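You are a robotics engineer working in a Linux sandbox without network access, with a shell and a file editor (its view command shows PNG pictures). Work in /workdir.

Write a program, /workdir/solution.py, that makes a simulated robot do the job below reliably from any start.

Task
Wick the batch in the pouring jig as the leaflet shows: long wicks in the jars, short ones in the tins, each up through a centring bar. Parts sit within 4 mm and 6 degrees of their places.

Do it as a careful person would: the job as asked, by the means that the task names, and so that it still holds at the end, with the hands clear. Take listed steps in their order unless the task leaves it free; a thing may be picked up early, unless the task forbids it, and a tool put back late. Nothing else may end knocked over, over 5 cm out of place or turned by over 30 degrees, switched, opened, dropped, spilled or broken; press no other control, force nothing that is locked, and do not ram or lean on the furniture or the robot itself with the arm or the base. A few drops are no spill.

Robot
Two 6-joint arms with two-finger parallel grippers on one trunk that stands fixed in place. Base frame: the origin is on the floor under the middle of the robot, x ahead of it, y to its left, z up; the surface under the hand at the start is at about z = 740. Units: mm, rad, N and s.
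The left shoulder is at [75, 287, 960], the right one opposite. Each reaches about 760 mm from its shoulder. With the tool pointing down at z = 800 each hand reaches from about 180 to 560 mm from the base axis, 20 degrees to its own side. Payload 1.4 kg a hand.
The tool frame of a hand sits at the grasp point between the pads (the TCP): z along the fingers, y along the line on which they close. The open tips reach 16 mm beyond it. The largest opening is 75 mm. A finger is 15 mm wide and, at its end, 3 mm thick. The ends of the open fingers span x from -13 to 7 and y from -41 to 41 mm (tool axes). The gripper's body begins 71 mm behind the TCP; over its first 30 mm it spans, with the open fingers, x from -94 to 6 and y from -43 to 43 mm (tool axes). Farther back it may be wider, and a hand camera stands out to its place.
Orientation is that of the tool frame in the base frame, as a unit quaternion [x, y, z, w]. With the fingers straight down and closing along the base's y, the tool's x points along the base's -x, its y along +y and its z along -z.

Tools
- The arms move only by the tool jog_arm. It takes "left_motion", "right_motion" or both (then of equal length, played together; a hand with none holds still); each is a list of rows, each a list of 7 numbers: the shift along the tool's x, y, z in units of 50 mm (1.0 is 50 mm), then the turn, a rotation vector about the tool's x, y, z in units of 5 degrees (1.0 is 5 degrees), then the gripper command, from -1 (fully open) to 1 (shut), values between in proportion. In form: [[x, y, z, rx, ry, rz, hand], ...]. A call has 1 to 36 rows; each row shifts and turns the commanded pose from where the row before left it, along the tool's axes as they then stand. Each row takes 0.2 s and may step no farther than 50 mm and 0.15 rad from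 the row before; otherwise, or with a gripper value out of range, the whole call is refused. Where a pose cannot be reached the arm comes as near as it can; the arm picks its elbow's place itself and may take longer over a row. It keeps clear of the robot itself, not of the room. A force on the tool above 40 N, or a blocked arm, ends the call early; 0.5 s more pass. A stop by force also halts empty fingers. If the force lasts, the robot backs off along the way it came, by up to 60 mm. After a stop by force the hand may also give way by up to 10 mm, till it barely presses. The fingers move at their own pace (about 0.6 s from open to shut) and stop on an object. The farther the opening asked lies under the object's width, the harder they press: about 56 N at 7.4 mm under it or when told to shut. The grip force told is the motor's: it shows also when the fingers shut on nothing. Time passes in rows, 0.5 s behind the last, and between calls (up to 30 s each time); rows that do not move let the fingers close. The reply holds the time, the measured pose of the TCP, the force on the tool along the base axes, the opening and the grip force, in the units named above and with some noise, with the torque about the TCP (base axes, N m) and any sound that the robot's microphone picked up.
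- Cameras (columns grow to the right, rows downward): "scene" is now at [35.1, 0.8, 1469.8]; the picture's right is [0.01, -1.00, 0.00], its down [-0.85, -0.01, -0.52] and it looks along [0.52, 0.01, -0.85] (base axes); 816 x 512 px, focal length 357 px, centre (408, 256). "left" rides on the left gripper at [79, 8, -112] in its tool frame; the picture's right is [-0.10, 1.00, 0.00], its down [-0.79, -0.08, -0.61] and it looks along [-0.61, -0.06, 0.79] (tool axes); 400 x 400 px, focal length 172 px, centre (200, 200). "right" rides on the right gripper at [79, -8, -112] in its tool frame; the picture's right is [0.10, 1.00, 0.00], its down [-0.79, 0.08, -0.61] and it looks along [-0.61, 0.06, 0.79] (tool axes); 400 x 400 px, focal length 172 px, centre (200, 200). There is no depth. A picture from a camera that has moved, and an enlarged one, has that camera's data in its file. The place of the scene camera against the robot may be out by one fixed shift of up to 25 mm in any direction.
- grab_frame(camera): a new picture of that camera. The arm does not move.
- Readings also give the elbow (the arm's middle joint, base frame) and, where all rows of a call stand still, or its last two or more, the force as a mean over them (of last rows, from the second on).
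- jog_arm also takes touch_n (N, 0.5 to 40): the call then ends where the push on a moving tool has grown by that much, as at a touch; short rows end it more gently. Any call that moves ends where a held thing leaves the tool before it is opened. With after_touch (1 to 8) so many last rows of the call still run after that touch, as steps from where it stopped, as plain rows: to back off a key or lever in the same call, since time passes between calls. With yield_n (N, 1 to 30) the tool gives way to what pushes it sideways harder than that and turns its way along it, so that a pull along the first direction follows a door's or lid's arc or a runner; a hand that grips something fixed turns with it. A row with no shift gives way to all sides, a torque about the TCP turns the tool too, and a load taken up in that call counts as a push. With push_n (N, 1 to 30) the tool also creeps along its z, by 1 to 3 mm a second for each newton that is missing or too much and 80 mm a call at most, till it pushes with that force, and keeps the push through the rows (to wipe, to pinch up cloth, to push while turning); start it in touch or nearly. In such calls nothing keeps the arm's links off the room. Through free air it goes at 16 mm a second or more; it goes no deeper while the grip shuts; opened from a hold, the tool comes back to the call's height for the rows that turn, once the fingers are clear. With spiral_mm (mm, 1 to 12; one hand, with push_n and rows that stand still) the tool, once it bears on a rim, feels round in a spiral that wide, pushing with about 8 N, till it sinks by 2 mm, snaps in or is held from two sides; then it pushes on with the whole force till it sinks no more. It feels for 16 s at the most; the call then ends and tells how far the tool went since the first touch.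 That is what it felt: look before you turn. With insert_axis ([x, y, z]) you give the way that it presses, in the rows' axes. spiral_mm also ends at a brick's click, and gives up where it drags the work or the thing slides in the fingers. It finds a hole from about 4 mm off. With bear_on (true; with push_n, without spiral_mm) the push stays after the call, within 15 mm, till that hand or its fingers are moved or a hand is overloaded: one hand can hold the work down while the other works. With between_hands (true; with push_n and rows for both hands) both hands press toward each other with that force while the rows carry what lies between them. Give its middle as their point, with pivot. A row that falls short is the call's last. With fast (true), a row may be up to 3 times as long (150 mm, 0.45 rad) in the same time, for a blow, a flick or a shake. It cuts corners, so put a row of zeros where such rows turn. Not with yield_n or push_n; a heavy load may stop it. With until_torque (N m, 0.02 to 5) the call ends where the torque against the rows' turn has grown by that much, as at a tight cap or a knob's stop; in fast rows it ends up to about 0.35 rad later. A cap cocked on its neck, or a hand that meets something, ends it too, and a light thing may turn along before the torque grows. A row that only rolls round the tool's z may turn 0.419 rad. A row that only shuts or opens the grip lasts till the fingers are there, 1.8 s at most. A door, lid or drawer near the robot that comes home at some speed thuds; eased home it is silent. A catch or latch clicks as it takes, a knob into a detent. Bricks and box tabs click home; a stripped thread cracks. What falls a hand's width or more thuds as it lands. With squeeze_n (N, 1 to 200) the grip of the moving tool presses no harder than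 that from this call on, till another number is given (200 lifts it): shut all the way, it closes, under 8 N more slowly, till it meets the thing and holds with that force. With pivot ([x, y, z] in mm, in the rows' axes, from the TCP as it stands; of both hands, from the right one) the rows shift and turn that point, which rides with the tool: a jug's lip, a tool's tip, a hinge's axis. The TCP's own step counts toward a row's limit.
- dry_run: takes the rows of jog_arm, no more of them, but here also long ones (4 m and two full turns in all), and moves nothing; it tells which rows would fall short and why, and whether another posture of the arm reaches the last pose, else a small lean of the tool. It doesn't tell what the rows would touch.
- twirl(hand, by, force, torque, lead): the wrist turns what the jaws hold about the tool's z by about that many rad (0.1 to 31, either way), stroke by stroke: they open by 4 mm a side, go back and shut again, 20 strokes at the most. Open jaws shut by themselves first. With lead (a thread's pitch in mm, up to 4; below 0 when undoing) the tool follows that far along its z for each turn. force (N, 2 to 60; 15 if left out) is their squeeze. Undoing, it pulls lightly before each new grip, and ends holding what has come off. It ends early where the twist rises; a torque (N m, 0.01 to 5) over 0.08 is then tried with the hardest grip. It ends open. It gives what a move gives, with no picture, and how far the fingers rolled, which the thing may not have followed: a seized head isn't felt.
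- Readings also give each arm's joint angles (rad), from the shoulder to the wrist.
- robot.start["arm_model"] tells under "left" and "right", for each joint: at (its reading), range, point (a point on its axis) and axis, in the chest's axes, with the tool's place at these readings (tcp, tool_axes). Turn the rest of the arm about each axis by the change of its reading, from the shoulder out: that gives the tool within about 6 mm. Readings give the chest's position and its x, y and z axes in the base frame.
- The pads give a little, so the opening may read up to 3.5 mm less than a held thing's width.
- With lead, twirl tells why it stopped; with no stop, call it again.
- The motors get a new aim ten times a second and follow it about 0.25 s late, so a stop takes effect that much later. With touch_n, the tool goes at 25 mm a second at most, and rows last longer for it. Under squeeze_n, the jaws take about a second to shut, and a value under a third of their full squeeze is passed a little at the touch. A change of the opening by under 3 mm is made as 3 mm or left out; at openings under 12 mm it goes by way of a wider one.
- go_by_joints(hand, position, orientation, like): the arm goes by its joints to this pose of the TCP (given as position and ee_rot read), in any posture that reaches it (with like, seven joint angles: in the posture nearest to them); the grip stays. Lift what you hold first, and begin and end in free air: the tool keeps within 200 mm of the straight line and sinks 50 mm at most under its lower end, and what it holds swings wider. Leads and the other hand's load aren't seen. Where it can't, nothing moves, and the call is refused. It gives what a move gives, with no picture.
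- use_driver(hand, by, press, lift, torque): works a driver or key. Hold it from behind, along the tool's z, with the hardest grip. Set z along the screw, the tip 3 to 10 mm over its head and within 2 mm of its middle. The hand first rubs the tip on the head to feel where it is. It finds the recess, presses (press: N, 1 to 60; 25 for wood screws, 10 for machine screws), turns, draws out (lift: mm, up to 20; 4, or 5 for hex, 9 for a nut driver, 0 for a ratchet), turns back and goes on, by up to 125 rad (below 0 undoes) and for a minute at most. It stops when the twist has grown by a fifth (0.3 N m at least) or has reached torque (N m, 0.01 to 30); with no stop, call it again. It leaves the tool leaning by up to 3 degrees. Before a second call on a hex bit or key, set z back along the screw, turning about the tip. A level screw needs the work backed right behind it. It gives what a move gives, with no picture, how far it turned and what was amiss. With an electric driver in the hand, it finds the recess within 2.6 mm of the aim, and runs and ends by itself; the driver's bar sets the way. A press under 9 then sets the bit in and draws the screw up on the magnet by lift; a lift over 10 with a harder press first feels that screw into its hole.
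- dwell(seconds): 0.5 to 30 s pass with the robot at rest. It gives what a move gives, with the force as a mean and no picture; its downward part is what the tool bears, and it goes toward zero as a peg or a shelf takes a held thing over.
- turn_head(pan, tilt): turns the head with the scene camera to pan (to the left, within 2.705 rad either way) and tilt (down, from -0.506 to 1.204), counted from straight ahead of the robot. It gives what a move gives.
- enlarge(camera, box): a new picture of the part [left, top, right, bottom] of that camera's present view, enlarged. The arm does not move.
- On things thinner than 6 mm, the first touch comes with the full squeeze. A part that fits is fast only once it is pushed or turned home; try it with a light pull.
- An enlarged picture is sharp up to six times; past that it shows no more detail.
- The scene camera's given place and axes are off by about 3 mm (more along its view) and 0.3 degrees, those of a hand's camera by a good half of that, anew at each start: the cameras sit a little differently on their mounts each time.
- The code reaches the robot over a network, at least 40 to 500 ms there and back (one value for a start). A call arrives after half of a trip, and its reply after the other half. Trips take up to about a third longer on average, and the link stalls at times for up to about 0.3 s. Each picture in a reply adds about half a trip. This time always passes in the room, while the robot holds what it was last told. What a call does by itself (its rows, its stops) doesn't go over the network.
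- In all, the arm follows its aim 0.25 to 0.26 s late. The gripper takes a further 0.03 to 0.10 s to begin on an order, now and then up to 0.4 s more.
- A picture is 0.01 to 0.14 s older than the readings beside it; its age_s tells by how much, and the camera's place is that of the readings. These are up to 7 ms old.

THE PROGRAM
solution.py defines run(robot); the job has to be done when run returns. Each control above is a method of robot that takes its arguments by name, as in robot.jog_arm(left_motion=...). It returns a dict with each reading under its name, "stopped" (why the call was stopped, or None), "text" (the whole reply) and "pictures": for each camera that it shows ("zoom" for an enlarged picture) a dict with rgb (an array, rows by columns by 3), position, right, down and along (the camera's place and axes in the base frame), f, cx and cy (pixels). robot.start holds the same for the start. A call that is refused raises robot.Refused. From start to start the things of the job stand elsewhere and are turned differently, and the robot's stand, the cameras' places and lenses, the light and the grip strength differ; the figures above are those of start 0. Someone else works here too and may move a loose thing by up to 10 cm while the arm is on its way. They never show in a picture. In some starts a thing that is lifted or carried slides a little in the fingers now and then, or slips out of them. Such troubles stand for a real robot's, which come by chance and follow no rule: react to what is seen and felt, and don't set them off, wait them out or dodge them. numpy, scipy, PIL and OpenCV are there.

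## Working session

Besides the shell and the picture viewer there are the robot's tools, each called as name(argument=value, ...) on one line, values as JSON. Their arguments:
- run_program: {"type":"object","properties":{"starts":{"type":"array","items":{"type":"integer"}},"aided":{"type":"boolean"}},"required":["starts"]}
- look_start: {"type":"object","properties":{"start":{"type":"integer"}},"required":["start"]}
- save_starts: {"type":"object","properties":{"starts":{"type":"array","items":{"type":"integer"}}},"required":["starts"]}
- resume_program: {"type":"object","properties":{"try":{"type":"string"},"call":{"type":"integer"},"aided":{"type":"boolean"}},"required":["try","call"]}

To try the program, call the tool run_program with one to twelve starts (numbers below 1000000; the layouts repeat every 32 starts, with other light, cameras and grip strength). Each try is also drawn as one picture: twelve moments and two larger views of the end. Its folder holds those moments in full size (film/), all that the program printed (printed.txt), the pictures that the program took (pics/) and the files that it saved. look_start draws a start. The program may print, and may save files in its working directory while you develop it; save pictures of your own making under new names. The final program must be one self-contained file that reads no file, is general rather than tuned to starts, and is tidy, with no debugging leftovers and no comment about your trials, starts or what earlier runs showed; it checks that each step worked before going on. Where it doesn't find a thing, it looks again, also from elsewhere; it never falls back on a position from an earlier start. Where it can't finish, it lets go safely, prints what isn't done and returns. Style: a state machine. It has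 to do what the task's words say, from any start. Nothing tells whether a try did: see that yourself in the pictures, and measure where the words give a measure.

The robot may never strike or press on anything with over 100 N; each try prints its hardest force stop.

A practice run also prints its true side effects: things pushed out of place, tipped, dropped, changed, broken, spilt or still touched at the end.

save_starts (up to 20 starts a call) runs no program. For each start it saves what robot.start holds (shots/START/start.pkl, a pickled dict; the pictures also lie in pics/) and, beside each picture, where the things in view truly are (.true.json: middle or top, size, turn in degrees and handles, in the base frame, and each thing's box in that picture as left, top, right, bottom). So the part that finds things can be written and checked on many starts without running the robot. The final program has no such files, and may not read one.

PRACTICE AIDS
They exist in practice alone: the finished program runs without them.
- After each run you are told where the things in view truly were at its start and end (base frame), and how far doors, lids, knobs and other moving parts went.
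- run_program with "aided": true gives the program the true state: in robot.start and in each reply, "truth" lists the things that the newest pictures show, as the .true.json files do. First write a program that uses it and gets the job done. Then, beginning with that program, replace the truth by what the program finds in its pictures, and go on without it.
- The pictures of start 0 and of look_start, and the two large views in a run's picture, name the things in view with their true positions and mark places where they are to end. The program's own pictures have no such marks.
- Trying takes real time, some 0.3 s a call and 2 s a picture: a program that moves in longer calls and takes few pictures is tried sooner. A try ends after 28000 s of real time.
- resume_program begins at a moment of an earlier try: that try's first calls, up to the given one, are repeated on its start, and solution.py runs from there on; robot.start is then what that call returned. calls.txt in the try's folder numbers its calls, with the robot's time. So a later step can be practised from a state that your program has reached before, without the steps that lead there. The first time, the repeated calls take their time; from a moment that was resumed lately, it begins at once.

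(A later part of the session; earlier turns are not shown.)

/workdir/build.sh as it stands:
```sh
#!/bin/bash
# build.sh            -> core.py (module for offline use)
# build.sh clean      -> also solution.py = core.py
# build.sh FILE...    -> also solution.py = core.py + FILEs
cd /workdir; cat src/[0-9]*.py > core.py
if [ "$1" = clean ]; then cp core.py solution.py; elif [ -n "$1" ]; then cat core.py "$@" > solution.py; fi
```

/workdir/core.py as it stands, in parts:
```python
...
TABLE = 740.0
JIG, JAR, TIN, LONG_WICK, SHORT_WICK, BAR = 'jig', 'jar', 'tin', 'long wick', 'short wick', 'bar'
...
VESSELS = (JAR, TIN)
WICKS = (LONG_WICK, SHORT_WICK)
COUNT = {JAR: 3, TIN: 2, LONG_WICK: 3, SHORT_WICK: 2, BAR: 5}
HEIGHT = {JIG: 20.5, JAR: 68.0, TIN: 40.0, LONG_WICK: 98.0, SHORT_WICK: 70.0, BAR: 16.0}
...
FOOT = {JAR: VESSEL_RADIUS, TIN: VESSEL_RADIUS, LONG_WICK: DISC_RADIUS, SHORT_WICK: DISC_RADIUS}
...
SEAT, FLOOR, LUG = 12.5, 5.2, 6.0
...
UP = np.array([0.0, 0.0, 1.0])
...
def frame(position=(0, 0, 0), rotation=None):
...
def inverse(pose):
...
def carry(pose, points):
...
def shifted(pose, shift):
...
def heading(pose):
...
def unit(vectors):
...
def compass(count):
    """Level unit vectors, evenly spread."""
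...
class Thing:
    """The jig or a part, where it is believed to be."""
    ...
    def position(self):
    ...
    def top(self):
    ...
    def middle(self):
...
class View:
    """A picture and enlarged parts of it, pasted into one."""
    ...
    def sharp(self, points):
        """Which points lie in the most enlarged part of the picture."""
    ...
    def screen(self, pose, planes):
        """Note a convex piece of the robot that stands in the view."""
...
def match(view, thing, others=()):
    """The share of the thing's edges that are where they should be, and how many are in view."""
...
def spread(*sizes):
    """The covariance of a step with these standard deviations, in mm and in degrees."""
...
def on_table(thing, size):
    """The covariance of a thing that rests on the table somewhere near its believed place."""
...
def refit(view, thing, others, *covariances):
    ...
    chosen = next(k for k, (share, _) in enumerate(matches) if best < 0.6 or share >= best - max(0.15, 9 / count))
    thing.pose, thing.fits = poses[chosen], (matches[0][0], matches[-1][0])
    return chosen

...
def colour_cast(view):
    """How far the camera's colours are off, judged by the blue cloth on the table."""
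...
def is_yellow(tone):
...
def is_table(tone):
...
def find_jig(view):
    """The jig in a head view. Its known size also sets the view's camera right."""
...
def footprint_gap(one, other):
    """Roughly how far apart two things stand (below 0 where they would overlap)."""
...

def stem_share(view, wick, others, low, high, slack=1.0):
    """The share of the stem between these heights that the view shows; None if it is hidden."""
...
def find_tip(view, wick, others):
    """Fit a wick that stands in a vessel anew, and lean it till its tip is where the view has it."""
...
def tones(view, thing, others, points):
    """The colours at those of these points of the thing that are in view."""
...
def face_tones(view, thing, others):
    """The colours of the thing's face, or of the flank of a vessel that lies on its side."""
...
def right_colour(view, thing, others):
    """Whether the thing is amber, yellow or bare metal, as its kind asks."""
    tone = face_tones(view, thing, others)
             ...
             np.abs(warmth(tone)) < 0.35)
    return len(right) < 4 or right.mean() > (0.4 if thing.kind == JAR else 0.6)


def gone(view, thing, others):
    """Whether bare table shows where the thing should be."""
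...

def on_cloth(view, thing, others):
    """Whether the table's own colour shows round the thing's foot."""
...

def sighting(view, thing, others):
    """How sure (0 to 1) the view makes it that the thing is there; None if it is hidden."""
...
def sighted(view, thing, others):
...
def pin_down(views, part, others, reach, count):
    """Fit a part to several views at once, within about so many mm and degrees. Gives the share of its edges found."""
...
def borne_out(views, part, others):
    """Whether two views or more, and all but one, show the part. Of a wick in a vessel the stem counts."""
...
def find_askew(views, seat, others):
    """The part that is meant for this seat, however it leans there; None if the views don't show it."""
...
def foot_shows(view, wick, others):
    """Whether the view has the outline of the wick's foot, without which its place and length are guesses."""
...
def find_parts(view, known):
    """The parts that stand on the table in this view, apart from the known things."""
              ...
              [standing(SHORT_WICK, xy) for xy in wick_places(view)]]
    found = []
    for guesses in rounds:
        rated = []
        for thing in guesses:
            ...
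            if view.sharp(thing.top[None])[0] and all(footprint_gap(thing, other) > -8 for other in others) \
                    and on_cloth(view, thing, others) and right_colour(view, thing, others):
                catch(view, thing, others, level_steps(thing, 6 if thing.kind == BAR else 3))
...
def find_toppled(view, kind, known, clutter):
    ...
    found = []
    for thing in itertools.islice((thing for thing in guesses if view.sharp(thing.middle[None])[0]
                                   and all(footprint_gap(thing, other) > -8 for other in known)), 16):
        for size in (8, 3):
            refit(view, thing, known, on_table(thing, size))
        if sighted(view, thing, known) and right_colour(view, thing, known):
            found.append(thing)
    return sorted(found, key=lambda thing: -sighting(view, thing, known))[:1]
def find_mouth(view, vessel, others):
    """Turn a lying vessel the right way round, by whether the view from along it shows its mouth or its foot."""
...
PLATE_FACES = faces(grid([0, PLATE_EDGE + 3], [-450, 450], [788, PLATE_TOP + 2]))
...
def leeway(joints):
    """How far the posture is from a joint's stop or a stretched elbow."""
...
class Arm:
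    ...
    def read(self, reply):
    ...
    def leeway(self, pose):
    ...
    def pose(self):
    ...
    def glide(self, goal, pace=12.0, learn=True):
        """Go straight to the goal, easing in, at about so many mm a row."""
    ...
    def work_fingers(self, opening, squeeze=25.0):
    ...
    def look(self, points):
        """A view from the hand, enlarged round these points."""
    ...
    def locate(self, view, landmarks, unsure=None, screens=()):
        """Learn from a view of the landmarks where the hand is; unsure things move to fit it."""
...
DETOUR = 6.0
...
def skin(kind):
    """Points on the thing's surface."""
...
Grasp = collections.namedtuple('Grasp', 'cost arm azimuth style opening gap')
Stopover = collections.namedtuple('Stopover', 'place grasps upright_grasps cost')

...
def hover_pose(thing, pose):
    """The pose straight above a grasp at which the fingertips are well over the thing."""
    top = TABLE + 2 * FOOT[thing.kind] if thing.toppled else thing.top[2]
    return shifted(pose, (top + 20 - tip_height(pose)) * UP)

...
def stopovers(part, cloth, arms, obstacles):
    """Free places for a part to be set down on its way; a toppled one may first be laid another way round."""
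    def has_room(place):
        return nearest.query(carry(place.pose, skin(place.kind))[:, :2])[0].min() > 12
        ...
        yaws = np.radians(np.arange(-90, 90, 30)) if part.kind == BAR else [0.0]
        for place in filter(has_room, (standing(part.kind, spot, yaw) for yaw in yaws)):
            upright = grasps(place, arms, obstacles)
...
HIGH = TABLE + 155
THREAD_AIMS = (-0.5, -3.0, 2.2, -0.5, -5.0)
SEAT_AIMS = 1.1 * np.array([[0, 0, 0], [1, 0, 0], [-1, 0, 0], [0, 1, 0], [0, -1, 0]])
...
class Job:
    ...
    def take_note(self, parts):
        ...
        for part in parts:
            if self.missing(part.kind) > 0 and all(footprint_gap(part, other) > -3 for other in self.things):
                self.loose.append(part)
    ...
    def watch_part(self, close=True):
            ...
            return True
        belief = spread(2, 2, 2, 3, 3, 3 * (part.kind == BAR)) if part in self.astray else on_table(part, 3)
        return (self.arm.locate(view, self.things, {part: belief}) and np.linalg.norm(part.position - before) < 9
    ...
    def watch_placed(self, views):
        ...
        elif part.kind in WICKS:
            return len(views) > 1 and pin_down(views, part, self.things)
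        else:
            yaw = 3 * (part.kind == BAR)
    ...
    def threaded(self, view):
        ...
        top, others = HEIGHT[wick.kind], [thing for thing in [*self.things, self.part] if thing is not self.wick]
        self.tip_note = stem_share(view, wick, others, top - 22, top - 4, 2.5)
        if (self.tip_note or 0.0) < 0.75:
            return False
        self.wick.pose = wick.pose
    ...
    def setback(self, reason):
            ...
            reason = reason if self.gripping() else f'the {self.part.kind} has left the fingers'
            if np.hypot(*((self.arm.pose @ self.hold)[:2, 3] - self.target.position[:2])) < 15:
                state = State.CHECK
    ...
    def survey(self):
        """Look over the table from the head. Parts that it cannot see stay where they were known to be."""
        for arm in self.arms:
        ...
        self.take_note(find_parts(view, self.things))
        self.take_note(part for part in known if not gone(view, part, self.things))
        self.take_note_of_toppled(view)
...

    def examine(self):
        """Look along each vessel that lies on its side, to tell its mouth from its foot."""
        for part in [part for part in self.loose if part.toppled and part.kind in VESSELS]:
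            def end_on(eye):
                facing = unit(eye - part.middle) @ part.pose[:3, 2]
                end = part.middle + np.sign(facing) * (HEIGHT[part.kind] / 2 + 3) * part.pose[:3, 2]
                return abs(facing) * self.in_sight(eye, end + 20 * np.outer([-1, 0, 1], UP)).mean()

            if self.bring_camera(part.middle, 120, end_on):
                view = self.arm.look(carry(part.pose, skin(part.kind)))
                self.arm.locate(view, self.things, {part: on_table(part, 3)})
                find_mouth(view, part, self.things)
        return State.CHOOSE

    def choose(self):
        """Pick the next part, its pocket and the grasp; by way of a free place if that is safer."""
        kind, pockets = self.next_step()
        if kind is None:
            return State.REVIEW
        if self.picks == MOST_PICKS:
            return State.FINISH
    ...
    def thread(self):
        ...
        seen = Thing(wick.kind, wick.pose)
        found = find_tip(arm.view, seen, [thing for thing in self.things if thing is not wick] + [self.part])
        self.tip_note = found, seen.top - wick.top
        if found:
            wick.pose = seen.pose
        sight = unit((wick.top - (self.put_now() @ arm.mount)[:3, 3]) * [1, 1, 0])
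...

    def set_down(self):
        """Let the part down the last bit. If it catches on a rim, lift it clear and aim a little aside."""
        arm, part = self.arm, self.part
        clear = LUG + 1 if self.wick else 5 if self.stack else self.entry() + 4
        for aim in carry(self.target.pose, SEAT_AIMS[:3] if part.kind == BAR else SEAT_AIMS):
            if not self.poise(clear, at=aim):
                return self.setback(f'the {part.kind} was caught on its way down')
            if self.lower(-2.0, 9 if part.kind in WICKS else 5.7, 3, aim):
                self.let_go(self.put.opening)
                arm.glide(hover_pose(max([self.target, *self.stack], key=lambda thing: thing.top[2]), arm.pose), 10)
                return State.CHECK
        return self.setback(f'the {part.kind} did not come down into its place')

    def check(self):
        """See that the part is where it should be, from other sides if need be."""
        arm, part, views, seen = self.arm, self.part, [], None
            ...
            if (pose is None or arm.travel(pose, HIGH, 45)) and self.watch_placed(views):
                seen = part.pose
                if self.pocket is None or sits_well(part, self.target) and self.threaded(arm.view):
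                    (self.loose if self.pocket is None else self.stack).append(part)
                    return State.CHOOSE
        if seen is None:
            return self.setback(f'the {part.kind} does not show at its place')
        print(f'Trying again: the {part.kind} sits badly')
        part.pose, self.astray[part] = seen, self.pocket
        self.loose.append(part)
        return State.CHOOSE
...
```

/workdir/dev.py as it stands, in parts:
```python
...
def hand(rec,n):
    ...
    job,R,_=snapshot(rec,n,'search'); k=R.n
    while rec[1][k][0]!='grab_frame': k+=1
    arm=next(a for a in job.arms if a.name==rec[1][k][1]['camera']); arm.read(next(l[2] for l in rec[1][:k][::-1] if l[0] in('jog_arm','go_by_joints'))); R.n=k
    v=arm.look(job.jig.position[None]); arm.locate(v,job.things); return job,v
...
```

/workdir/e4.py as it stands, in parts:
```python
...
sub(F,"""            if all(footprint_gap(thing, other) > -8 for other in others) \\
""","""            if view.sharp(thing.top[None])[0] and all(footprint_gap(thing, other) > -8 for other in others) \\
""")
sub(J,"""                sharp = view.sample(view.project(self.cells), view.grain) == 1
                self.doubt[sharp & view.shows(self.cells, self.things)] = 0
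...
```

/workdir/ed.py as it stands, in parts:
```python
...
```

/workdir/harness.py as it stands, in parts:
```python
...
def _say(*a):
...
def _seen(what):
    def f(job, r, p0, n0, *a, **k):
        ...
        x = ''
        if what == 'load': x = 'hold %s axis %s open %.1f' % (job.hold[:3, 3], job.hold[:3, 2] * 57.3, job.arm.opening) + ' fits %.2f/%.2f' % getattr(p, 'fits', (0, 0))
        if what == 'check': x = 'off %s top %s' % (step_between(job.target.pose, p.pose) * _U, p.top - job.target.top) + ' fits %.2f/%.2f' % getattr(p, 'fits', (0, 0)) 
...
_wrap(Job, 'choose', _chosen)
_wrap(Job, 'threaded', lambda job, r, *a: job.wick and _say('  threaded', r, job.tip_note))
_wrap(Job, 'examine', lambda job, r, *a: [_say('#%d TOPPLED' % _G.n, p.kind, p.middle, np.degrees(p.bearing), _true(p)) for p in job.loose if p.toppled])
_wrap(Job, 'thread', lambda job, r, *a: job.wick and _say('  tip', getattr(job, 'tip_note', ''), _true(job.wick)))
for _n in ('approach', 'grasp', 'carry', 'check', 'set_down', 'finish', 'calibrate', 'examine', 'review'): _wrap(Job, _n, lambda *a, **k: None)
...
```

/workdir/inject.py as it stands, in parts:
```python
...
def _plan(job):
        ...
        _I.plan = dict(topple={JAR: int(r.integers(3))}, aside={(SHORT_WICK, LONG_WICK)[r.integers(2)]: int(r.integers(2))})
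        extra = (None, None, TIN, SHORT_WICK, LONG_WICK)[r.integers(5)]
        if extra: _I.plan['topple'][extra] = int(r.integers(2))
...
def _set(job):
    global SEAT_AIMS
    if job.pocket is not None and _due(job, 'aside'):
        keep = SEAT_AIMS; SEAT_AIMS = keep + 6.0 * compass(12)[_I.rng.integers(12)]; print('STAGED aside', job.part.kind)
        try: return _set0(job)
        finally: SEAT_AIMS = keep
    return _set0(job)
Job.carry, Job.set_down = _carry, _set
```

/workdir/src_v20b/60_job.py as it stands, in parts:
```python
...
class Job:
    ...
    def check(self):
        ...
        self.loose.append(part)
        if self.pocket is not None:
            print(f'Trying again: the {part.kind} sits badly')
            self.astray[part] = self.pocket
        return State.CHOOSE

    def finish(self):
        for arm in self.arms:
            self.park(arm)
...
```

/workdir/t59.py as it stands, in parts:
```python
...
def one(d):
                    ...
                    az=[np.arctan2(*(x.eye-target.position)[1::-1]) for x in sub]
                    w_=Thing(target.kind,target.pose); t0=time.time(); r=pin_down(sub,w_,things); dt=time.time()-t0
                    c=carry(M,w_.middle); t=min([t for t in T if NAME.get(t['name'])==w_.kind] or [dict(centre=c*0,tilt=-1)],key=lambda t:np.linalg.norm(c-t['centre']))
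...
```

```bash
cd /workdir && export OMP_NUM_THREADS=1 OPENBLAS_NUM_THREADS=1 && cat > t65.py <<'E'
# lateral miss after the last glide of each wick set-down, with the true outcome
import glob,re,numpy as np
R=[]
for f in sorted(glob.glob('runs/02*/log.txt')+glob.glob('runs/019*/log.txt')):
    L=open(f).read().split('\n'); kind=None; last=None; staged=False
    for l in L:
        m=re.search(r'CHOOSE (\w+ ?\w*) at .* -> (\S+)',l)
        if m: kind=m.group(1); pocket=m.group(2); last=None; staged=False
        if 'STAGED' in l: staged=True
        m=re.search(r'glide \[(.*?)\]',l)
        if m: last=np.array(m.group(1).split(),float)
        m=re.search(r'check .*true-est \[(.*?)\] tilt ([\d.]+)',l)
        if m and kind and 'wick' in kind and last is not None and not staged and pocket.isdigit():
            R.append((np.hypot(*last[:2]),last[2],float(m.group(2)),f.split('/')[1],kind)); last=None
d=np.array([r[0] for r in R]); print(len(R),np.percentile(d,[50,75,90,95,99,100]))
for r in sorted(R)[::-1][:16]: print(r)
print('leaning:'); [print(r) for r in R if r[2]>2]
E
python3 t65.py; grep -h TOPPLED runs/023*/log.txt | head -30
```

```text
266 [1.22879362 1.80277564 2.35157982 2.68371995 2.99379031 5.08035432]
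(np.float64(5.0803543183522155), np.float64(5.4), 11.0, '023_start101', 'long wick')
(np.float64(3.4365680554879163), np.float64(3.9), 0.0, '021_start91', 'long wick')
(np.float64(3.04138126514911), np.float64(3.9), 0.0, '020_start66', 'long wick')
(np.float64(2.968164415931166), np.float64(2.8), 0.0, '020_start72', 'short wick')
(np.float64(2.9614185789921694), np.float64(1.3), 0.0, '023_start101', 'short wick')
(np.float64(2.906888370749727), np.float64(4.2), 0.0, '020_start68', 'short wick')
(np.float64(2.8635642126552705), np.float64(2.4), 0.0, '019_start25', 'short wick')
(np.float64(2.830194339616981), np.float64(3.7), 0.0, '021_start91', 'short wick')
(np.float64(2.82842712474619), np.float64(2.7), 0.0, '023_start107', 'long wick')
(np.float64(2.817800560721074), np.float64(4.8), 0.0, '020_start75', 'long wick')
(np.float64(2.8160255680657444), np.float64(3.7), 0.0, '021_start12', 'long wick')
(np.float64(2.7073972741361767), np.float64(3.5), 0.0, '020_start75', 'short wick')
(np.float64(2.692582403567252), np.float64(3.4), 3.0, '023_start97', 'short wick')
(np.float64(2.6907248094147422), np.float64(2.1), 0.0, '020_start72', 'short wick')
(np.float64(2.6627053911388696), np.float64(4.5), 12.0, '022_start58', 'short wick')
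(np.float64(2.6570660511172846), np.float64(4.7), 0.0, '021_start86', 'short wick')
leaning:
(np.float64(0.894427190999916), np.float64(2.7), 5.0, '019_start13', 'short wick')
(np.float64(0.8602325267042626), np.float64(3.8), 9.0, '020_start90', 'short wick')
(np.float64(2.6627053911388696), np.float64(4.5), 12.0, '022_start58', 'short wick')
(np.float64(5.0803543183522155), np.float64(5.4), 11.0, '023_start101', 'long wick')
(np.float64(2.692582403567252), np.float64(3.4), 3.0, '023_start97', 'short wick')
#133 TOPPLED jar [334.3 413.5 767. ] 104.43056398013023 true-est [-0.1 -0.4  0. ] tilt 90/90.0
#185 TOPPLED jar [569.2 258.8 767. ] 100.79852341800606 true-est [-0.9 -0.8 -0. ] tilt 90/90.0
#174 TOPPLED jar [494.6 433.7 767. ] 34.81331880337348 true-est [-6.4 -3.5  7. ] tilt 0/90.0
#255 TOPPLED jar [494.3 433.7 767. ] 35.06829928629252 true-est [-6.2 -3.5  7. ] tilt 0/90.0
#270 TOPPLED jar [494.6 433.7 767. ] 34.932546856798474 true-est [-6.5 -3.5  7. ] tilt 0/90.0
#285 TOPPLED jar [494.3 433.7 767. ] 35.64793450710965 true-est [-6.2 -3.5  7. ] tilt 0/90.0
#300 TOPPLED jar [494.7 433.9 767. ] 35.25484375042035 true-est [-6.6 -3.7  7. ] tilt 0/90.0
#315 TOPPLED jar [494.6 433.9 767. ] 34.872709191089434 true-est [-6.5 -3.7  7. ] tilt 0/90.0
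#330 TOPPLED jar [494.5 433.8 767. ] 35.36055060978148 true-est [-6.3 -3.6  7. ] tilt 0/90.0
#345 TOPPLED jar [494.6 434.1 767. ] 35.04183459681123 true-est [-6.5 -3.9  7. ] tilt 0/90.0
#360 TOPPLED jar [494.6 433.9 767. ] 35.5169662475158 true-est [-6.5 -3.7  7. ] tilt 0/90.0
#375 TOPPLED jar [495.  434.4 767. ] 34.801559651431354 true-est [-6.9 -4.2  7. ] tilt 0/90.0
#390 TOPPLED jar [494.3 433.5 767. ] 35.46246435546017 true-est [-6.2 -3.2  7. ] tilt 0/90.0
#153 TOPPLED jar [575.2 -49.6 767. ] -50.42026369669286 true-est [-0.6 -0.7 -1. ] tilt 90/90.0
#235 TOPPLED jar [574.7 -50.5 767. ] -50.423297529572274 true-est [-0.2  0.3 -1. ] tilt 90/90.0
#235 TOPPLED short wick [588.3  10.6 745.8] -80.45405344549867 true-est [-6.1 38.3 29.2] tilt 0/96.9
#330 TOPPLED jar [ 574.1 -173.1  767. ] -1.2636060914770395 true-est [-0.8 -0.2  0. ] tilt 90/90.0
#551 TOPPLED long wick [ 418.3 -348.7  745.8] -104.02063064950144 true-est [ 0.  -0.5  0.2] tilt 95/94.9
#177 TOPPLED jar [462.9 397.4 767. ] 103.97581609715387 true-est [-0.2 -3.9  0. ] tilt 90/90.0
#235 TOPPLED jar [446.5 408.5 767. ] 104.13097628349205 true-est [-0.8 -3.9  0. ] tilt 90/90.0
#337 TOPPLED short wick [154.3 115.1 745.8] -93.67869134413601 true-est [228.   80.8  48.2] tilt 14/96.9
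#409 TOPPLED short wick [154.3 115.1 745.8] -93.67869134413601 true-est [227.   79.8  47.2] tilt 0/96.9
#415 TOPPLED short wick [154.3 115.1 745.8] -93.67869134413601 true-est [227.   79.8  47.2] tilt 0/96.9
#421 TOPPLED short wick [154.3 115.1 745.8] -93.67869134413601 true-est [227.   79.8  47.2] tilt 0/96.9
#427 TOPPLED short wick [154.3 115.1 745.8] -93.67869134413601 true-est [227.   79.8  47.2] tilt 0/96.9
#433 TOPPLED short wick [154.3 115.1 745.8] -93.67869134413601 true-est [227.   79.8  47.2] tilt 0/96.9
#439 TOPPLED short wick [154.3 115.1 745.8] -93.67869134413601 true-est [227.   79.8  47.2] tilt 0/96.9
#445 TOPPLED short wick [154.3 115.1 745.8] -93.67869134413601 true-est [227.   79.8  47.2] tilt 0/96.9
#276 TOPPLED short wick [333.8 267.8 745.8] -102.49631482689621 true-est [0.7 0.6 0.2] tilt 97/96.9
#350 TOPPLED short wick [534.    6.5 745.8] -111.52787033050062 true-est [1.3 0.6 0.2] tilt 97/96.9
```

```bash
cd /workdir && cat t52.py; cat t41.py; cat reg.py | head -60; ls runs | tail -40; nproc; free -g
```

```text
from dev import *
import multiprocessing as mp
def one(run):
    fs=[f for f in sorted(glob.glob(f'{run}/pics/*_zoom.png'))[:6]]
    try:
        v=View([loadpic(f) for f in fs]); v.tone-=colour_cast(v); jig=find_jig(v); v.screen(frame(),PLATE_FACES)
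        parts=find_parts(v,[jig]); c=collections.Counter(p.kind for p in parts)
        return run, {k:c[k]-n for k,n in COUNT.items() if c[k]!=n}
    except Exception as e: return run, repr(e)
runs=sorted(glob.glob('runs/01[4-9]_*')+glob.glob('runs/02*'))
with mp.Pool(2) as p:
    R=p.map(one,runs)
print(len(R),[(r[5:],d) for r,d in R if d])
# smoke test: replay a record through solution.py till the calls part ways
from dev import *
import solution as S
S._say=lambda *a: print(' '.join(map(str,a))[-600:])
S.run(Replay(record(sys.argv[1])))
# regression: replay every watch_part / watch_placed snapshot of these runs with the present code; print verdict changes and statistics
from dev import *
import re, multiprocessing as mp
def one(d):
    run=os.path.basename(d); rec=record(run); out=[]; old={}
    for l in open(d+'/log.txt'):
        m=re.match(r'  #(\d+) (part|check) (True|False)',l)
        if m: old[int(m.group(1))]=m.group(3)=='True'
    last=None
    for n,w,_ in rec[2]:
        if w=='approach': first=True
        if w!=WHAT or n+2 not in old: continue
        job,R,_=snapshot(rec,n,w); p=job.part
        try: r=bool(job.watch_part(close=not first) if w=='watch_part' else job.watch_placed())
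        except Exception as e: out.append((run,n+2,p.kind,repr(e))); continue
        first=False; v=job.arm.view; tone=face_tones(v,p,job.things)
        out.append((run,n+2,p.kind,old[n+2],r,round(match(v,p,job.things)[0],2),round(float(is_amber(tone).mean()),2) if len(tone) else None,round(float(is_table(tone).mean()),2) if len(tone) else None))
    return out
if __name__=='__main__':
    WHAT=sys.argv[1]; D=sorted(sum((glob.glob(a) for a in sys.argv[2:]),[]))
    A=sum(mp.Pool(2).map(one,D,1),[]); pickle.dump(A,open('reg.pkl','wb')); print(len(A))
    for a in A:
        if len(a)==4 or not (a[3] and a[4]): print(a)
020_start75
020_start81
020_start82
020_start90
021_start12
021_start73
021_start74
021_start81
021_start83
021_start85
021_start86
021_start91
021_start92
021_start93
021_start94
021_start95
022_start32
022_start35
022_start37
022_start41
022_start49
022_start51
022_start52
022_start53
022_start56
022_start58
022_start61
022_start63
023_start100
023_start101
023_start102
023_start103
023_start104
023_start105
023_start106
023_start107
023_start96
023_start97
023_start98
023_start99
2
               total        used        free      shared  buff/cache   available
Mem:               3           0           3           0           0           3
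Swap:              0           0           0
```

```bash
cd /workdir && export OMP_NUM_THREADS=1 OPENBLAS_NUM_THREADS=1 && cat > e70.py <<'E'
from ed import *
sub(J,"""            return len(views) > 1 and pin_down(views, part, self.things)
""","""            if len(views) > 1:
                pin_down(views, part, self.things, 5, 3000)
            return borne_out(views, part, self.things)
""")
sub(J,"""                seen = part.pose
""","""                seen = Thing(part.kind, part.pose)
""")
sub(J,"""        if seen is None:
            return self.setback(f'the {part.kind} does not show at its place')
        print(f'Trying again: the {part.kind} sits badly')
        part.pose, self.astray[part] = seen, self.pocket
""","""        if self.pocket is not None:
            seen = find_askew(views, self.target, self.things) or seen
        if seen is None:
            return self.setback(f'the {part.kind} does not show at its place')
        print(f'Trying again: the {part.kind} sits badly')
        part.pose, self.astray[part] = seen.pose, self.pocket
""")
sub(J,"self.target.position[:2])) < 15:","self.target.position[:2])) < 60:")
sub(J,"spread(2, 2, 2, 3, 3, 3 * (part.kind == BAR)) if part in self.astray","spread(2, 2, 2, 3, 3, 3) if part in self.astray")
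sub(P,"""    top = TABLE + 2 * FOOT[thing.kind] if thing.toppled else thing.top[2]
""","""    top = thing.position[2] + (skin(thing.kind) @ thing.pose[2, :3]).max()
""")
between(J,"    def examine(self):","    def choose(self):",'''    def examine(self):
        """Look along each part that seems to lie on its side, to be sure of it and to tell a mouth from a foot."""
        for part in [part for part in self.loose if part.toppled and part not in self.astray]:
            def end_on(eye):
                facing = unit(eye - part.middle) @ part.pose[:3, 2]
                end = part.middle + np.sign(facing) * (HEIGHT[part.kind] / 2 + 3) * part.pose[:3, 2]
                return abs(facing) * self.in_sight(eye, end + 20 * np.outer([-1, 0, 1], UP)).mean()

            if self.bring_camera(part.middle, 120 if part.kind in VESSELS else 25, end_on):
                view = self.arm.look(carry(part.pose, skin(part.kind)))
                self.arm.locate(view, self.things, {part: on_table(part, 3)})
                if part.kind in VESSELS:
                    find_mouth(view, part, self.things)
                if (sighting(view, part, self.things) or 0.0) > 0.5:
                    continue
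            self.loose.remove(part)
            return State.SEARCH
        return State.CHOOSE

''')
between(F,"def on_cloth(view","def sighting(",'''def on_table_top(view, thing, others):
    """Whether the cloth's colour shows round the thing's foot, or round a jar's the bare grey beside the cloth."""
    radius = {BAR: 24, JAR: 36, TIN: 36}.get(thing.kind, 17)
    points = carry(inverse(thing.pose), frame(thing.middle * [1, 1, 0] + TABLE * UP)[:3, 3] + compass(24) * radius)
    tone = tones(view, thing, others, points)
    bare = is_table(tone) | (thing.kind == JAR) & (np.ptp(tone, axis=1) < 0.2)
    return len(tone) > 0 and bare.mean() > (0.5 if thing.kind in WICKS else 0.25)


''')
sub(F,"carry(inverse(thing.pose), frame(thing.middle * [1, 1, 0] + TABLE * UP)[:3, 3] + compass(24) * radius)","carry(inverse(thing.pose), np.r_[thing.middle[:2], TABLE] + compass(24) * radius)")
sub(F,"and on_cloth(view, thing, others) and","and on_table_top(view, thing, others) and")
sub(F,"""        if sighted(view, thing, known) and right_colour(view, thing, known):
""","""        if sighted(view, thing, known) and right_colour(view, thing, known) \\
                and (kind in VESSELS or on_table_top(view, thing, known)):
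""")
between(J,"    def set_down(self):","    def check(self):",'''    def set_down(self):
        """Let the part down the last bit. If it catches on a rim, lift it clear and aim a little aside."""
        arm, part = self.arm, self.part
        clear = LUG + 1 if self.wick else 5 if self.stack else self.entry() + 4
        for aim in carry(self.target.pose, SEAT_AIMS[:3] if part.kind == BAR else SEAT_AIMS * (part.kind in VESSELS)):
            if not self.poise(clear, at=aim):
                return self.setback(f'the {part.kind} was caught on its way down')
            if self.lower(-2.0, 9 if part.kind in WICKS else 5.7, 3, aim) and (
                    part.kind not in WICKS or np.hypot(*((arm.pose @ self.hold)[:3, 3] - aim)[:2]) < 3.2):
                self.let_go(self.put.opening)
                arm.glide(hover_pose(max([self.target, *self.stack], key=lambda thing: thing.top[2]), arm.pose), 10)
                return State.CHECK
        return self.setback(f'the {part.kind} did not come down into its place')

''')
E
python3 e70.py && ./build.sh && sed -i 's/r=pin_down(sub,w_,things)/pin_down(sub,w_,things,5,3000); r=borne_out(sub,w_,things)/' t59.py && time python3 t59.py 'runs/02[0-2]*' 2>&1 | tail -30
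```

```text
189
020_start90 300 short wick 2 [75.] True [0.81 0.94] 8.9 9 [-3.68 -0.67] [-0.29 -0.48] 0.22
020_start90 300 short wick 3 [ 75. 145.] True [0.75 0.94 0.94] 8.6 9 [-3.68 -0.26] [-0.2  -0.58] 0.32
020_start90 300 short wick 4 [ 75. 145. 167.] True [0.81 0.94 0.94 1.  ] 8.7 9 [-3.68 -0.5 ] [-0.26 -0.46] 0.4
021_start12 386 short wick 2 [72.] True [0.88 0.94] 1.1 0 [2.51 0.46] [-0.85  0.47] 0.22
021_start73 482 short wick 2 [-140.] True [1.   0.81] 3.1 0 [ 0.91 -1.05] [-0.06 -0.62] 0.21
021_start91 350 long wick 2 [-32.] True [0.94 1.  ] 2.5 0 [4.32 0.81] [-2.24 -0.33] 0.24
022_start58 288 short wick 2 [77.] False [0.88 0.12] 9.5 12 [ 0.14 -0.  ] [-5.86  0.37] 0.21
022_start58 288 short wick 3 [ 77. 148.] True [1.   0.88 0.81] 13.6 12 [-4.65 -4.01] [-2.08  0.33] 0.3
022_start58 288 short wick 4 [  77.  148. -134.] True [0.94 0.81 0.75 1.  ] 11.9 12 [-4.36 -4.13] [-0.76  0.08] 0.4
022_start58 288 short wick 5 [  77.  148. -134.  170.] True [1.   0.69 0.75 1.   1.  ] 11.5 12 [-4.35 -3.87] [-0.82  0.14] 0.48
142 lean [0.4  0.89 2.1  3.1 ] foot [0.89 1.49 1.98 4.4 ] min share [0.69 0.81 0.82 0.94]
real	1m23.788s
user	2m36.996s
sys	0m4.122s
```

```bash
cd /workdir && export OMP_NUM_THREADS=1 OPENBLAS_NUM_THREADS=1 && cat > t66.py <<'E'
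from dev import *
import multiprocessing as mp
def one(d):
    run=os.path.basename(d); rec=record(run); out=[]; k=0
    for n,w,_ in rec[2]:
        if w=='survey' and n>20 and k<4:
            k+=1
            try: job,v=head(rec,n)
            except Exception as e: out.append((run,n,repr(e))); continue
            known,job.loose=job.loose,list(job.astray)
            job.take_note(find_parts(v,job.things)); job.take_note(p for p in known if not p.toppled and not gone(v,p,job.things)); job.take_note_of_toppled(v)
            out.append((run,n,'survey',{k_:job.missing(k_) for k_ in COUNT if job.missing(k_)},[(p.kind,p.middle.round()) for p in job.loose if p.toppled]))
        if w=='examine':
            job,R,_=snapshot(rec,n,w)
            for p in [p for p in job.loose if p.toppled and p.kind in VESSELS][:1]:
                j=R.n
                while rec[1][j][0]!='grab_frame': j+=1
                arm=next((a for a in job.arms if a.name==rec[1][j][1]['camera']),None)
                if arm is None: continue
                arm.read(next(l[2] for l in rec[1][:j][::-1] if l[0] in('jog_arm','go_by_joints'))); R.n=j
                v=arm.look(p.middle[None]); arm.locate(v,job.things,{p:on_table(p,3)}); find_mouth(v,p,job.things)
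                out.append((run,n,'examine',p.kind,round(sighting(v,p,job.things) or 0,2)))
    return out[:9]
if __name__=='__main__':
    for L in mp.Pool(2).map(one,sorted(glob.glob('runs/023*')),1):
        for l in L: print(*l)
E
time python3 t66.py; time python3 t52.py
```

```text
023_start100 99 survey {} []
023_start100 225 survey {} []
023_start101 122 survey {} [('jar', array([334., 412., 767.]))]
023_start101 129 examine jar 0.79
023_start101 129 examine jar 0.79
023_start102 141 survey {} []
023_start103 54 survey {} []
023_start103 174 survey {} [('jar', array([569., 258., 767.]))]
023_start103 181 examine jar 0.72
023_start103 181 examine jar 0.72
023_start104 163 survey {} []
023_start104 170 examine jar 0.6
023_start104 170 examine jar 0.6
023_start104 244 survey {} []
023_start104 251 examine jar 0.59
023_start104 251 examine jar 0.59
023_start104 259 survey {} []
023_start104 266 examine jar 0.56
023_start104 266 examine jar 0.56
023_start105 53 survey {} []
023_start105 142 survey {} [('jar', array([575., -50., 767.]))]
023_start105 149 examine jar 0.85
023_start105 149 examine jar 0.85
023_start105 210 survey {'short wick': 1} [('jar', array([575., -50., 767.]))]
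023_start105 231 examine jar 0.81
023_start105 231 examine jar 0.81
023_start105 294 survey {} []
023_start105 326 examine jar 0.88
023_start106 166 survey {} [('jar', array([462., 393., 767.]))]
023_start106 173 examine jar 0.75
023_start106 173 examine jar 0.75
023_start106 224 survey {} [('jar', array([445., 404., 767.]))]
023_start106 231 examine jar 0.76
023_start106 231 examine jar 0.76
023_start106 313 survey {'short wick': 1} []
023_start106 402 survey {'short wick': 1} []
023_start107 129 survey {} []
023_start107 144 survey {} []
023_start107 269 survey {} [('short wick', array([334., 268., 746.]))]
023_start96 185 survey {'jar': 1} []
023_start96 302 survey {'jar': 1} []
023_start96 318 survey {'jar': 1} []
023_start96 484 survey {'jar': 1} []
023_start97 133 survey {} []
023_start97 510 survey {} []
023_start98 153 survey {} []
023_start98 178 survey {} []
023_start98 343 survey {} [('short wick', array([534.,   6., 746.]))]
023_start99 117 survey {} []
023_start99 142 survey {} []
023_start99 260 survey {} [('short wick', array([350., 210., 746.]))]
70 [('014_start0', {'tin': -1}), ('018_start17', "IndexError('list index out of range')"), ('019_start26', {'short wick': -1}), ('020_start90', {'short wick': -1}), ('022_start58', {'short wick': -1}), ('023_start102', {'bar': 1})]
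real	0m52.153s
user	1m36.108s
sys	0m1.782s

real	1m25.159s
user	2m44.798s
sys	0m1.323s
```

```bash
cd /workdir && export OMP_NUM_THREADS=1 OPENBLAS_NUM_THREADS=1 && cat > t67.py <<'E'
from dev import *
run='runs/023_start102'
fs=[f for f in sorted(glob.glob(f'{run}/pics/*_zoom.png'))[:6]]
v=View([loadpic(f) for f in fs]); v.tone-=colour_cast(v); jig=find_jig(v); v.screen(frame(),PLATE_FACES)
parts=find_parts(v,[jig]); T=[jig]+parts
ims=[]
for p in parts:
    if p.kind==BAR: print(p.position,np.degrees(heading(p.pose)),sighting(v,p,T),match(v,p,T), is_yellow(face_tones(v,p,T)).mean()); ims.append(label(crop(v,T,p,60,260),p.position.round()))
save('v/m.png',ims,6)
E
python3 t67.py; grep -n "SURVEY\|CHOOSE bar" runs/023_start102/log.txt
```

```text
[257.1  256.99 740.  ] 106.2292016813101 1.0 (1.0, 75) 1.0
[330.35  60.93 740.  ] 21.97488888211526 1.0 (1.0, 79) 1.0
[180.84 449.5  740.  ] 90.04516867698749 1.0 (1.0, 32) nan
[618.39 457.78 740.  ] 147.75092090530026 0.9859154929577465 (0.9859154929577465, 71) 1.0
[329.45 158.55 740.  ] 1.1462029607257105 0.810126582278481 (0.810126582278481, 79) 1.0
[329.96 -39.57 740.  ] 24.958876805078397 0.7215189873417721 (0.7215189873417721, 79) 1.0
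1:#12 SURVEY {'tin': 2, 'jar': 3, 'bar': 5, 'short wick': 2, 'long wick': 3} [0, 0, 0, 0, 0]
51:#148 SURVEY {'jar': 3, 'bar': 5, 'short wick': 2, 'long wick': 3} [0, 1, 0, 1, 0]
197:#485 t=801 CHOOSE bar at [257.1 256.9] -> 1 left tilt 0 az -74/-0 open 40 gap 35/22
217:#523 t=860 CHOOSE bar at [330.  -39.6] -> 3 left tilt 0 az -155/-0 open 40 gap 13/23
237:#567 t=934 CHOOSE bar at [330.3  60.9] -> 0 left tilt 0 az -158/-0 open 40 gap 22/38
257:#603 t=996 CHOOSE bar at [329.5 158.6] -> 2 left tilt 16 az 1/-0 open 40 gap 9/38
279:#648 t=1064 CHOOSE bar at [618.4 457.9] -> 4 left tilt 38 az -32/-0 open 40 gap 40/38/workdir/t67.py:8: RuntimeWarning: Mean of empty slice.
  if p.kind==BAR: print(p.position,np.degrees(heading(p.pose)),sighting(v,p,T),match(v,p,T), is_yellow(face_tones(v,p,T)).mean()); ims.append(label(crop(v,T,p,60,260),p.position.round()))
numpy/_core/_methods.py:144: RuntimeWarning: invalid value encountered in scalar divide
  ret = ret.dtype.type(ret / rcount)
```

View /workdir/v/m.png

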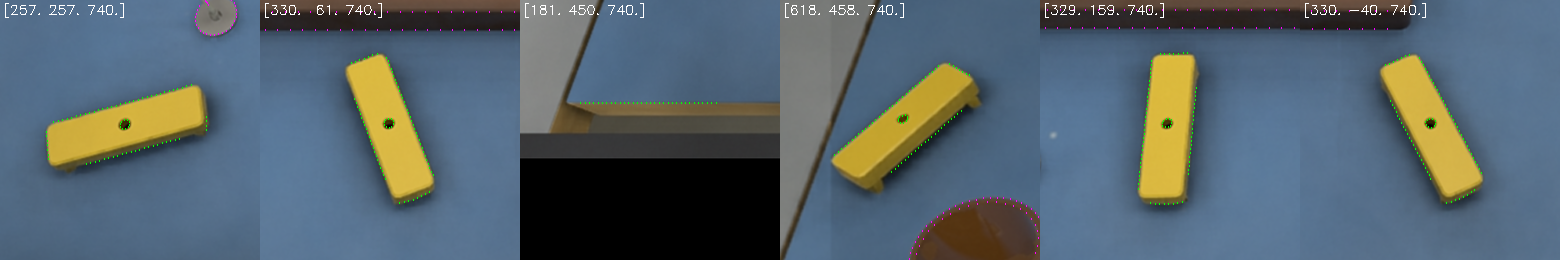

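```bash
cd /workdir && export OMP_NUM_THREADS=1 OPENBLAS_NUM_THREADS=1 && cat > e71.py <<'E'
from ed import *
sub(F,"""    return len(right) < 4 or right.mean() > (0.4 if thing.kind == JAR else 0.6)
""","""    return thing.kind != BAR if len(right) < 4 else right.mean() > (0.4 if thing.kind == JAR else 0.6)
""")
sub(F,"Whether the thing is amber, yellow or bare metal, as its kind asks.","Whether the thing is amber, yellow or bare metal, as its kind asks. A bar's colour has to show.")
sub(J,"self.take_note(part for part in known if not gone(view, part, self.things))","self.take_note(part for part in known if not (part.toppled or gone(view, part, self.things)))")
sub(J,"Parts that it cannot see stay where they were known to be.","Parts that it cannot see stay where they were known to stand.")
E
python3 e71.py; ./build.sh; grep -h "part .* tilt 9[0-9]" runs/02[2-3]*/log.txt | cut -c1-150 | head -40; python3 t52.py
```

```text
  #199 part True s=0.81 loc [ 1.5 -1.5  0.2 -0.1 -0.5 -0.1] |  true-est [-0.3 -0.6  0. ] tilt 90/90.0
  #202 part True s=0.8 loc [ 1.2 -0.3 -0.1 -0.1 -0.3  0. ] |  true-est [-0.2 -0.5  0. ] tilt 90/90.0
  #206 part True s=0.83 loc [ 0.6 -0.5 -0.6 -0.2 -0.1  0. ] |  true-est [ 0.1 -0.3  0. ] tilt 90/90.0
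  #234 part True s=0.84 loc [ 1.8 -2.7  1.  -0.1 -0.3  0. ] |  true-est [-0.9 -0.7 -0. ] tilt 90/90.0
  #237 part True s=0.88 loc [ 0.2 -1.3  0.8 -0.1 -0.1 -0. ] |  true-est [-1.  -0.6  0. ] tilt 90/90.0
  #242 part True s=0.94 loc [ 0.4 -1.1  0.4  0.1 -0.2  0. ] |  true-est [-0.4 -0.1  0. ] tilt 90/90.0
  #271 part True s=0.88 loc [-0.8  1.3 -0.8  0.6  0.  -0.7] |  true-est [-5.5  4.5 -1. ] tilt 90/90.0
  #274 part True s=0.89 loc [-0.3 -0.3 -0.4 -0.3  0.   0.1] |  true-est [-1.4  4.2 -1. ] tilt 90/90.0
  #284 part True s=0.84 loc [-0.3  0.5  0.5  0.1  0.1 -0.1] |  true-est [-0.7  3.4 -1. ] tilt 90/90.0
  #334 part True s=0.88 loc [-0.7  0.3 -0.7  0.1 -0.3  0.3] |  true-est [-2.2  1.   0. ] tilt 90/90.0
  #337 part True s=0.9 loc [ 0.   0.2  0.3  0.  -0.2 -0. ] |  true-est [-0.5  0.4  0. ] tilt 90/90.0
  #341 part True s=0.84 loc [-0.1  0.   0.7  0.   0.2  0. ] |  true-est [0.4 0.4 0. ] tilt 90/90.0
  #368 part True s=0.85 loc [-0.7  1.2  0.2  0.   0.1  0. ] |  true-est [-0.2  0.7  0. ] tilt 90/90.0
  #371 part True s=0.89 loc [ 0.2  0.5  1.1  0.  -0.1  0.1] |  true-est [-0.4  0.4  0. ] tilt 90/90.0
  #377 part True s=0.96 loc [ 0.5 -0.2  1.   0.  -0.1  0. ] |  true-est [-0.4  0.2  0. ] tilt 90/90.0
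  #592 part True s=0.97 loc [0.2 1.1 0.1 0.5 0.  0.1] |  true-est [ 1.  -1.2  0.2] tilt 95/94.9
  #595 part True s=0.9 loc [ 0.5 -1.3  0.9  0.5 -0.  -0.3] |  true-est [ 0.2 -1.3  0.2] tilt 95/94.9
  #599 part True s=0.92 loc [ 0.2  1.  -0.3 -0.  -0.1  0. ] |  true-est [ 0.4 -1.2  0.2] tilt 95/94.9
  #626 part True s=0.88 loc [ 0.8 -0.   3.9 -0.7 -0.3  0.2] |  true-est [ 0.5 -0.9  0.2] tilt 95/94.9
  #629 part True s=0.99 loc [ 1.1 -0.1  2.2 -0.1 -0.3  0.2] |  true-est [0.6 0.  0.2] tilt 95/94.9
  #633 part True s=0.96 loc [ 0.9  0.4  0.8 -0.6 -0.1 -0.2] |  true-est [ 0.1 -5.   0.2] tilt 95/94.9
  #212 part True s=0.84 loc [ 1.  -2.   0.   0.2 -0.1 -0.2] |  true-est [ 0.1 -0.3  0. ] tilt 90/90.0
  #215 part True s=0.85 loc [ 0.1 -0.5  0.2  0.2 -0.2 -0.1] |  true-est [-0.  -0.1  0. ] tilt 90/90.0
  #219 part True s=0.88 loc [ 0.4 -0.1 -0.   0.1 -0.1  0. ] |  true-est [ 0.5 -0.1  0. ] tilt 90/90.0
  #239 part True s=0.85 loc [ 0.4 -0.4 -0.1  0.2 -0.1 -0.2] |  true-est [-0.5 -0.2  0. ] tilt 90/90.0
  #242 part True s=0.88 loc [ 0.3  0.2  0.2  0.1 -0.2  0.1] |  true-est [-0.7 -0.   0. ] tilt 90/90.0
  #246 part True s=0.95 loc [ 0.5  1.3 -0.3  0.1  0.1  0.1] |  true-est [-0.8 -0.   0. ] tilt 90/90.0
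  #317 part True s=1.0 loc [ 1.1 -2.2 -1.8 -0.5  0.2 -0.2] |  true-est [1.2 0.7 0.2] tilt 97/96.9
  #320 part True s=1.0 loc [ 0.6 -0.3 -1.1 -0.1  0.1 -0.3] |  true-est [0.9 0.3 0.2] tilt 97/96.9
  #328 part True s=0.86 loc [ 0.7 -0.  -0.5  0.1 -0.2 -0. ] |  true-est [ 0.2 -1.3  0.2] tilt 97/96.9
  #354 part True s=1.0 loc [ 0.9 -0.3  1.1 -0.1  0.6 -0. ] |  true-est [1.4 1.9 0.2] tilt 97/96.9
  #357 part True s=1.0 loc [-0.5  1.5  1.1 -0.2 -0.2  0.2] |  true-est [0.4 0.7 0.2] tilt 97/96.9
  #363 part True s=0.88 loc [ 0.8 -0.7 -0.7  0.1  0.2 -0.3] |  true-est [2.5 2.5 0.2] tilt 97/96.9
  #318 part True s=0.98 loc [-0.4 -1.5  1.8  0.3 -0.3 -0.1] |  true-est [ 0.1 -1.   0.2] tilt 97/96.9
  #321 part True s=1.0 loc [ 1.4 -1.7  0.1  0.  -0.2 -0.1] |  true-est [-0.2 -1.   0.2] tilt 97/96.9
  #327 part True s=0.95 loc [ 1.3 -1.6  0.3 -0.1 -0.1 -0.1] |  true-est [-0.9  2.4  0.2] tilt 97/96.9
70 [('014_start0', {'tin': -1}), ('018_start17', "IndexError('list index out of range')"), ('019_start26', {'short wick': -1}), ('020_start90', {'short wick': -1}), ('022_start58', {'short wick': -1})]
```

```bash
cd /workdir && export OMP_NUM_THREADS=1 OPENBLAS_NUM_THREADS=1 && cat > e72.py <<'E'
from ed import *
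sub(J,"if (sighting(view, part, self.things) or 0.0) > 0.5:","if sighted(view, part, self.things):")
sub(V,"    thing.pose, thing.fits = poses[chosen], (matches[0][0], matches[-1][0])\n","    thing.pose = poses[chosen]\n")
sub(J,"""        self.tip_note = stem_share(view, wick, others, top - 22, top - 4, 2.5)
        if (self.tip_note or 0.0) < 0.75:
""","""        if (stem_share(view, wick, others, top - 22, top - 4, 2.5) or 0.0) < 0.75:
""")
sub(J,"""        found = find_tip(arm.view, seen, [thing for thing in self.things if thing is not wick] + [self.part])
        self.tip_note = found, seen.top - wick.top
        if found:
""","""        if find_tip(arm.view, seen, [thing for thing in self.things if thing is not wick] + [self.part]):
""")
sub(H," + ' fits %.2f/%.2f' % getattr(p, 'fits', (0, 0))","",0)
sub(H,"_say('  threaded', r, job.tip_note)","_say('  threaded', r)")
sub(H,"_say('  tip', getattr(job, 'tip_note', ''), _true(job.wick))","_say('  tip', _true(job.wick))")
E
python3 e72.py; ./build.sh; awk 'length>120{print FILENAME": "FNR": "length": "$0}' src/*.py; python3 -m pyflakes core.py 2>&1 | head; python3 - <<'E'
import ast,re
s=open('/workdir/core.py').read(); t=ast.parse(s)
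names=[n.name for n in ast.walk(t) if isinstance(n,(ast.FunctionDef,ast.ClassDef))]+[x.id for n in t.body if isinstance(n,ast.Assign) for g in n.targets for x in ast.walk(g) if isinstance(x,ast.Name)]
print([n for n in names if len(re.findall(r'\b'+n+r'\b',s))<2])
E
```

```text
src/30_find.py: 312: 123:                     and right_colour(view, thing, others) and (thing.kind not in WICKS or foot_shows(view, thing, others)):
src/60_job.py: 101: 123:                 if later > 2 * DETOUR and later > least_cost(grasps(part, self.arms, self.obstacles(part))) + 1.5 * DETOUR:
src/60_job.py: 374: 121:             for back, aside, azimuth, tilt in ((50, 70, -20, 0), (70, 20, -50, 28), (30, 120, 15, 22), (60, 60, -75, 5)):
src/60_job.py: 454: 124:                 cost += stop.cost + (pair_up(stop.upright_grasps, onward)[0] if onward else least_cost(stop.upright_grasps))
python3.13: No module named pyflakes
['survey', 'calibrate', 'search', 'examine', 'choose', 'approach', 'thread', 'set_down', 'check', 'review', 'finish']
```

```bash
cd /workdir && export OMP_NUM_THREADS=1 OPENBLAS_NUM_THREADS=1 && cat > e73.py <<'E'
from ed import *
sub(F,"""            if view.sharp(thing.top[None])[0] and all(footprint_gap(thing, other) > -8 for other in others) \\
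                    and on_table_top(view, thing, others) and right_colour(view, thing, others):
""","""            if (view.sharp(thing.top[None])[0] and has_room(thing, others, -8)
                    and on_table_top(view, thing, others) and right_colour(view, thing, others)):
""")
sub(F,"""            if all(footprint_gap(thing, other) > -3 for other in others) and sighted(view, thing, others) \\
                    and right_colour(view, thing, others) and (thing.kind not in WICKS or foot_shows(view, thing, others)):
""","""            if (has_room(thing, others) and sighted(view, thing, others) and right_colour(view, thing, others)
                    and (thing.kind not in WICKS or foot_shows(view, thing, others))):
""")
sub(F,"""def stem_share(view""",'''def has_room(thing, others, least=-3):
    return all(footprint_gap(thing, other) > least for other in others)


def stem_share(view''')
sub(F,"""    for thing in itertools.islice((thing for thing in guesses if view.sharp(thing.middle[None])[0]
                                   and all(footprint_gap(thing, other) > -8 for other in known)), 16):
""","""    possible = (thing for thing in guesses if view.sharp(thing.middle[None])[0] and has_room(thing, known, -8))
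    for thing in itertools.islice(possible, 16):
""")
sub(F,"""    found = []
    possible = (thing for thing in guesses if view.sharp(thing.middle[None])[0] and has_room(thing, known, -8))
""","""    possible = (thing for thing in guesses if view.sharp(thing.middle[None])[0] and has_room(thing, known, -8))
    found = []
""")
sub(F,"""        if sighted(view, thing, known) and right_colour(view, thing, known) \\
                and (kind in VESSELS or on_table_top(view, thing, known)):
""","""        if (sighted(view, thing, known) and right_colour(view, thing, known)
                and (kind in VESSELS or on_table_top(view, thing, known))):
""")
sub(J,"if self.missing(part.kind) > 0 and all(footprint_gap(part, other) > -3 for other in self.things):","if self.missing(part.kind) > 0 and has_room(part, self.things):")
sub(P,"    def has_room(place):","    def is_free(place):"); sub(P,"filter(has_room,","filter(is_free,",0)
sub(J,"""                if later > 2 * DETOUR and later > least_cost(grasps(part, self.arms, self.obstacles(part))) + 1.5 * DETOUR:
                    yield part
""","""                if later > 2 * DETOUR:
                    now = least_cost(grasps(part, self.arms, self.obstacles(part)))
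                    if later > now + 1.5 * DETOUR:
                        yield part
""")
sub(J,"in ((50, 70, -20, 0), (70, 20, -50, 28), (30, 120, 15, 22), (60, 60, -75, 5)):","in FIRST_LOOKS:")
sub(J,"THREAD_AIMS = (","FIRST_LOOKS = ((50, 70, -20, 0), (70, 20, -50, 28), (30, 120, 15, 22), (60, 60, -75, 5))\nTHREAD_AIMS = (")
sub(J,"""                cost += stop.cost + (pair_up(stop.upright_grasps, onward)[0] if onward else least_cost(stop.upright_grasps))
""","""                cost += stop.cost + (pair_up(stop.upright, onward)[0] if onward else least_cost(stop.upright))
""")
sub(P,"'place grasps upright_grasps cost'","'place grasps upright cost'")
sub('inject.py',"        extra = (","        if r.random() < 0.6: _I.plan['jig'] = _I.plan.pop('topple'); _I.plan['topple'] = {}\n        else: _I.plan['jig'] = {}\n        extra = (")
sub('inject.py',"""    global SEAT_AIMS
""","""    global SEAT_AIMS
    if job.pocket is not None and _due(job, 'jig'):
        off = _I.rng.uniform(6, 30); way = job.jig.pose[:3, :3] @ compass(12)[_I.rng.choice([0, 1, 4, 5, 6, 7, 10, 11])]
        g = shifted(job.put_now(job.entry() + 30), off * way)
        if job.arm.leeway(g) > 0.03:
            job.arm.glide(shifted(job.arm.pose, (g[2, 3] - job.arm.pose[2, 3]) * UP), 10); job.arm.glide(g, 10); job.arm.work_fingers(job.take.opening); job.arm.glide(shifted(g, 30 * UP), 20)
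            print('STAGED on jig', round(off))
            return job.setback('staged')
""")
sub('inject.py',"_I.plan['aside']","_I.plan['aside']") if 0 else None
sub('inject.py',"keep = SEAT_AIMS; SEAT_AIMS = keep + 6.0 * compass(12)[_I.rng.integers(12)]; print('STAGED aside', job.part.kind)\n        try: return _set0(job)\n        finally: SEAT_AIMS = keep",
 "keep = job.target; job.target = Thing(keep.kind, shifted(keep.pose, 5.5 * compass(12)[_I.rng.integers(12)])); print('STAGED aside', job.part.kind)\n        try: return _set0(job)\n        finally: job.target = keep if job.pocket is not None else job.target")
E
python3 e73.py; ./build.sh harness.py inject.py; awk 'length>120{print FILENAME": "FNR": "length": "$0}' src/*.py; python3 t41.py 023_start100 2>&1 | tail -12 | cut -c1-200; cp -r src src_v24
```

```text
           ~~~~~~~~^^^^^^^^^^^^^^
  File "/workdir/solution.py", line 1093, in jog
    reply = self.robot.jog_arm(**{self.name + '_motion': rows[first:first + 36]}, **options)
  File "/workdir/solution.py", line 2068, in call
    try: r = getattr(s._r, name)(**kw)
             ~~~~~~~~~~~~~~~~~~~^^^^^^
  File "/workdir/dev.py", line 45, in call
    nm,k,r=s.log[s.n]; assert nm==name,(s.n,nm,name); s.n+=1
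                              ^^^^^^^^
AssertionError: (59, 'grab_frame', 'jog_arm')

>>> #60 END t=86 real 12 cpu 13
```

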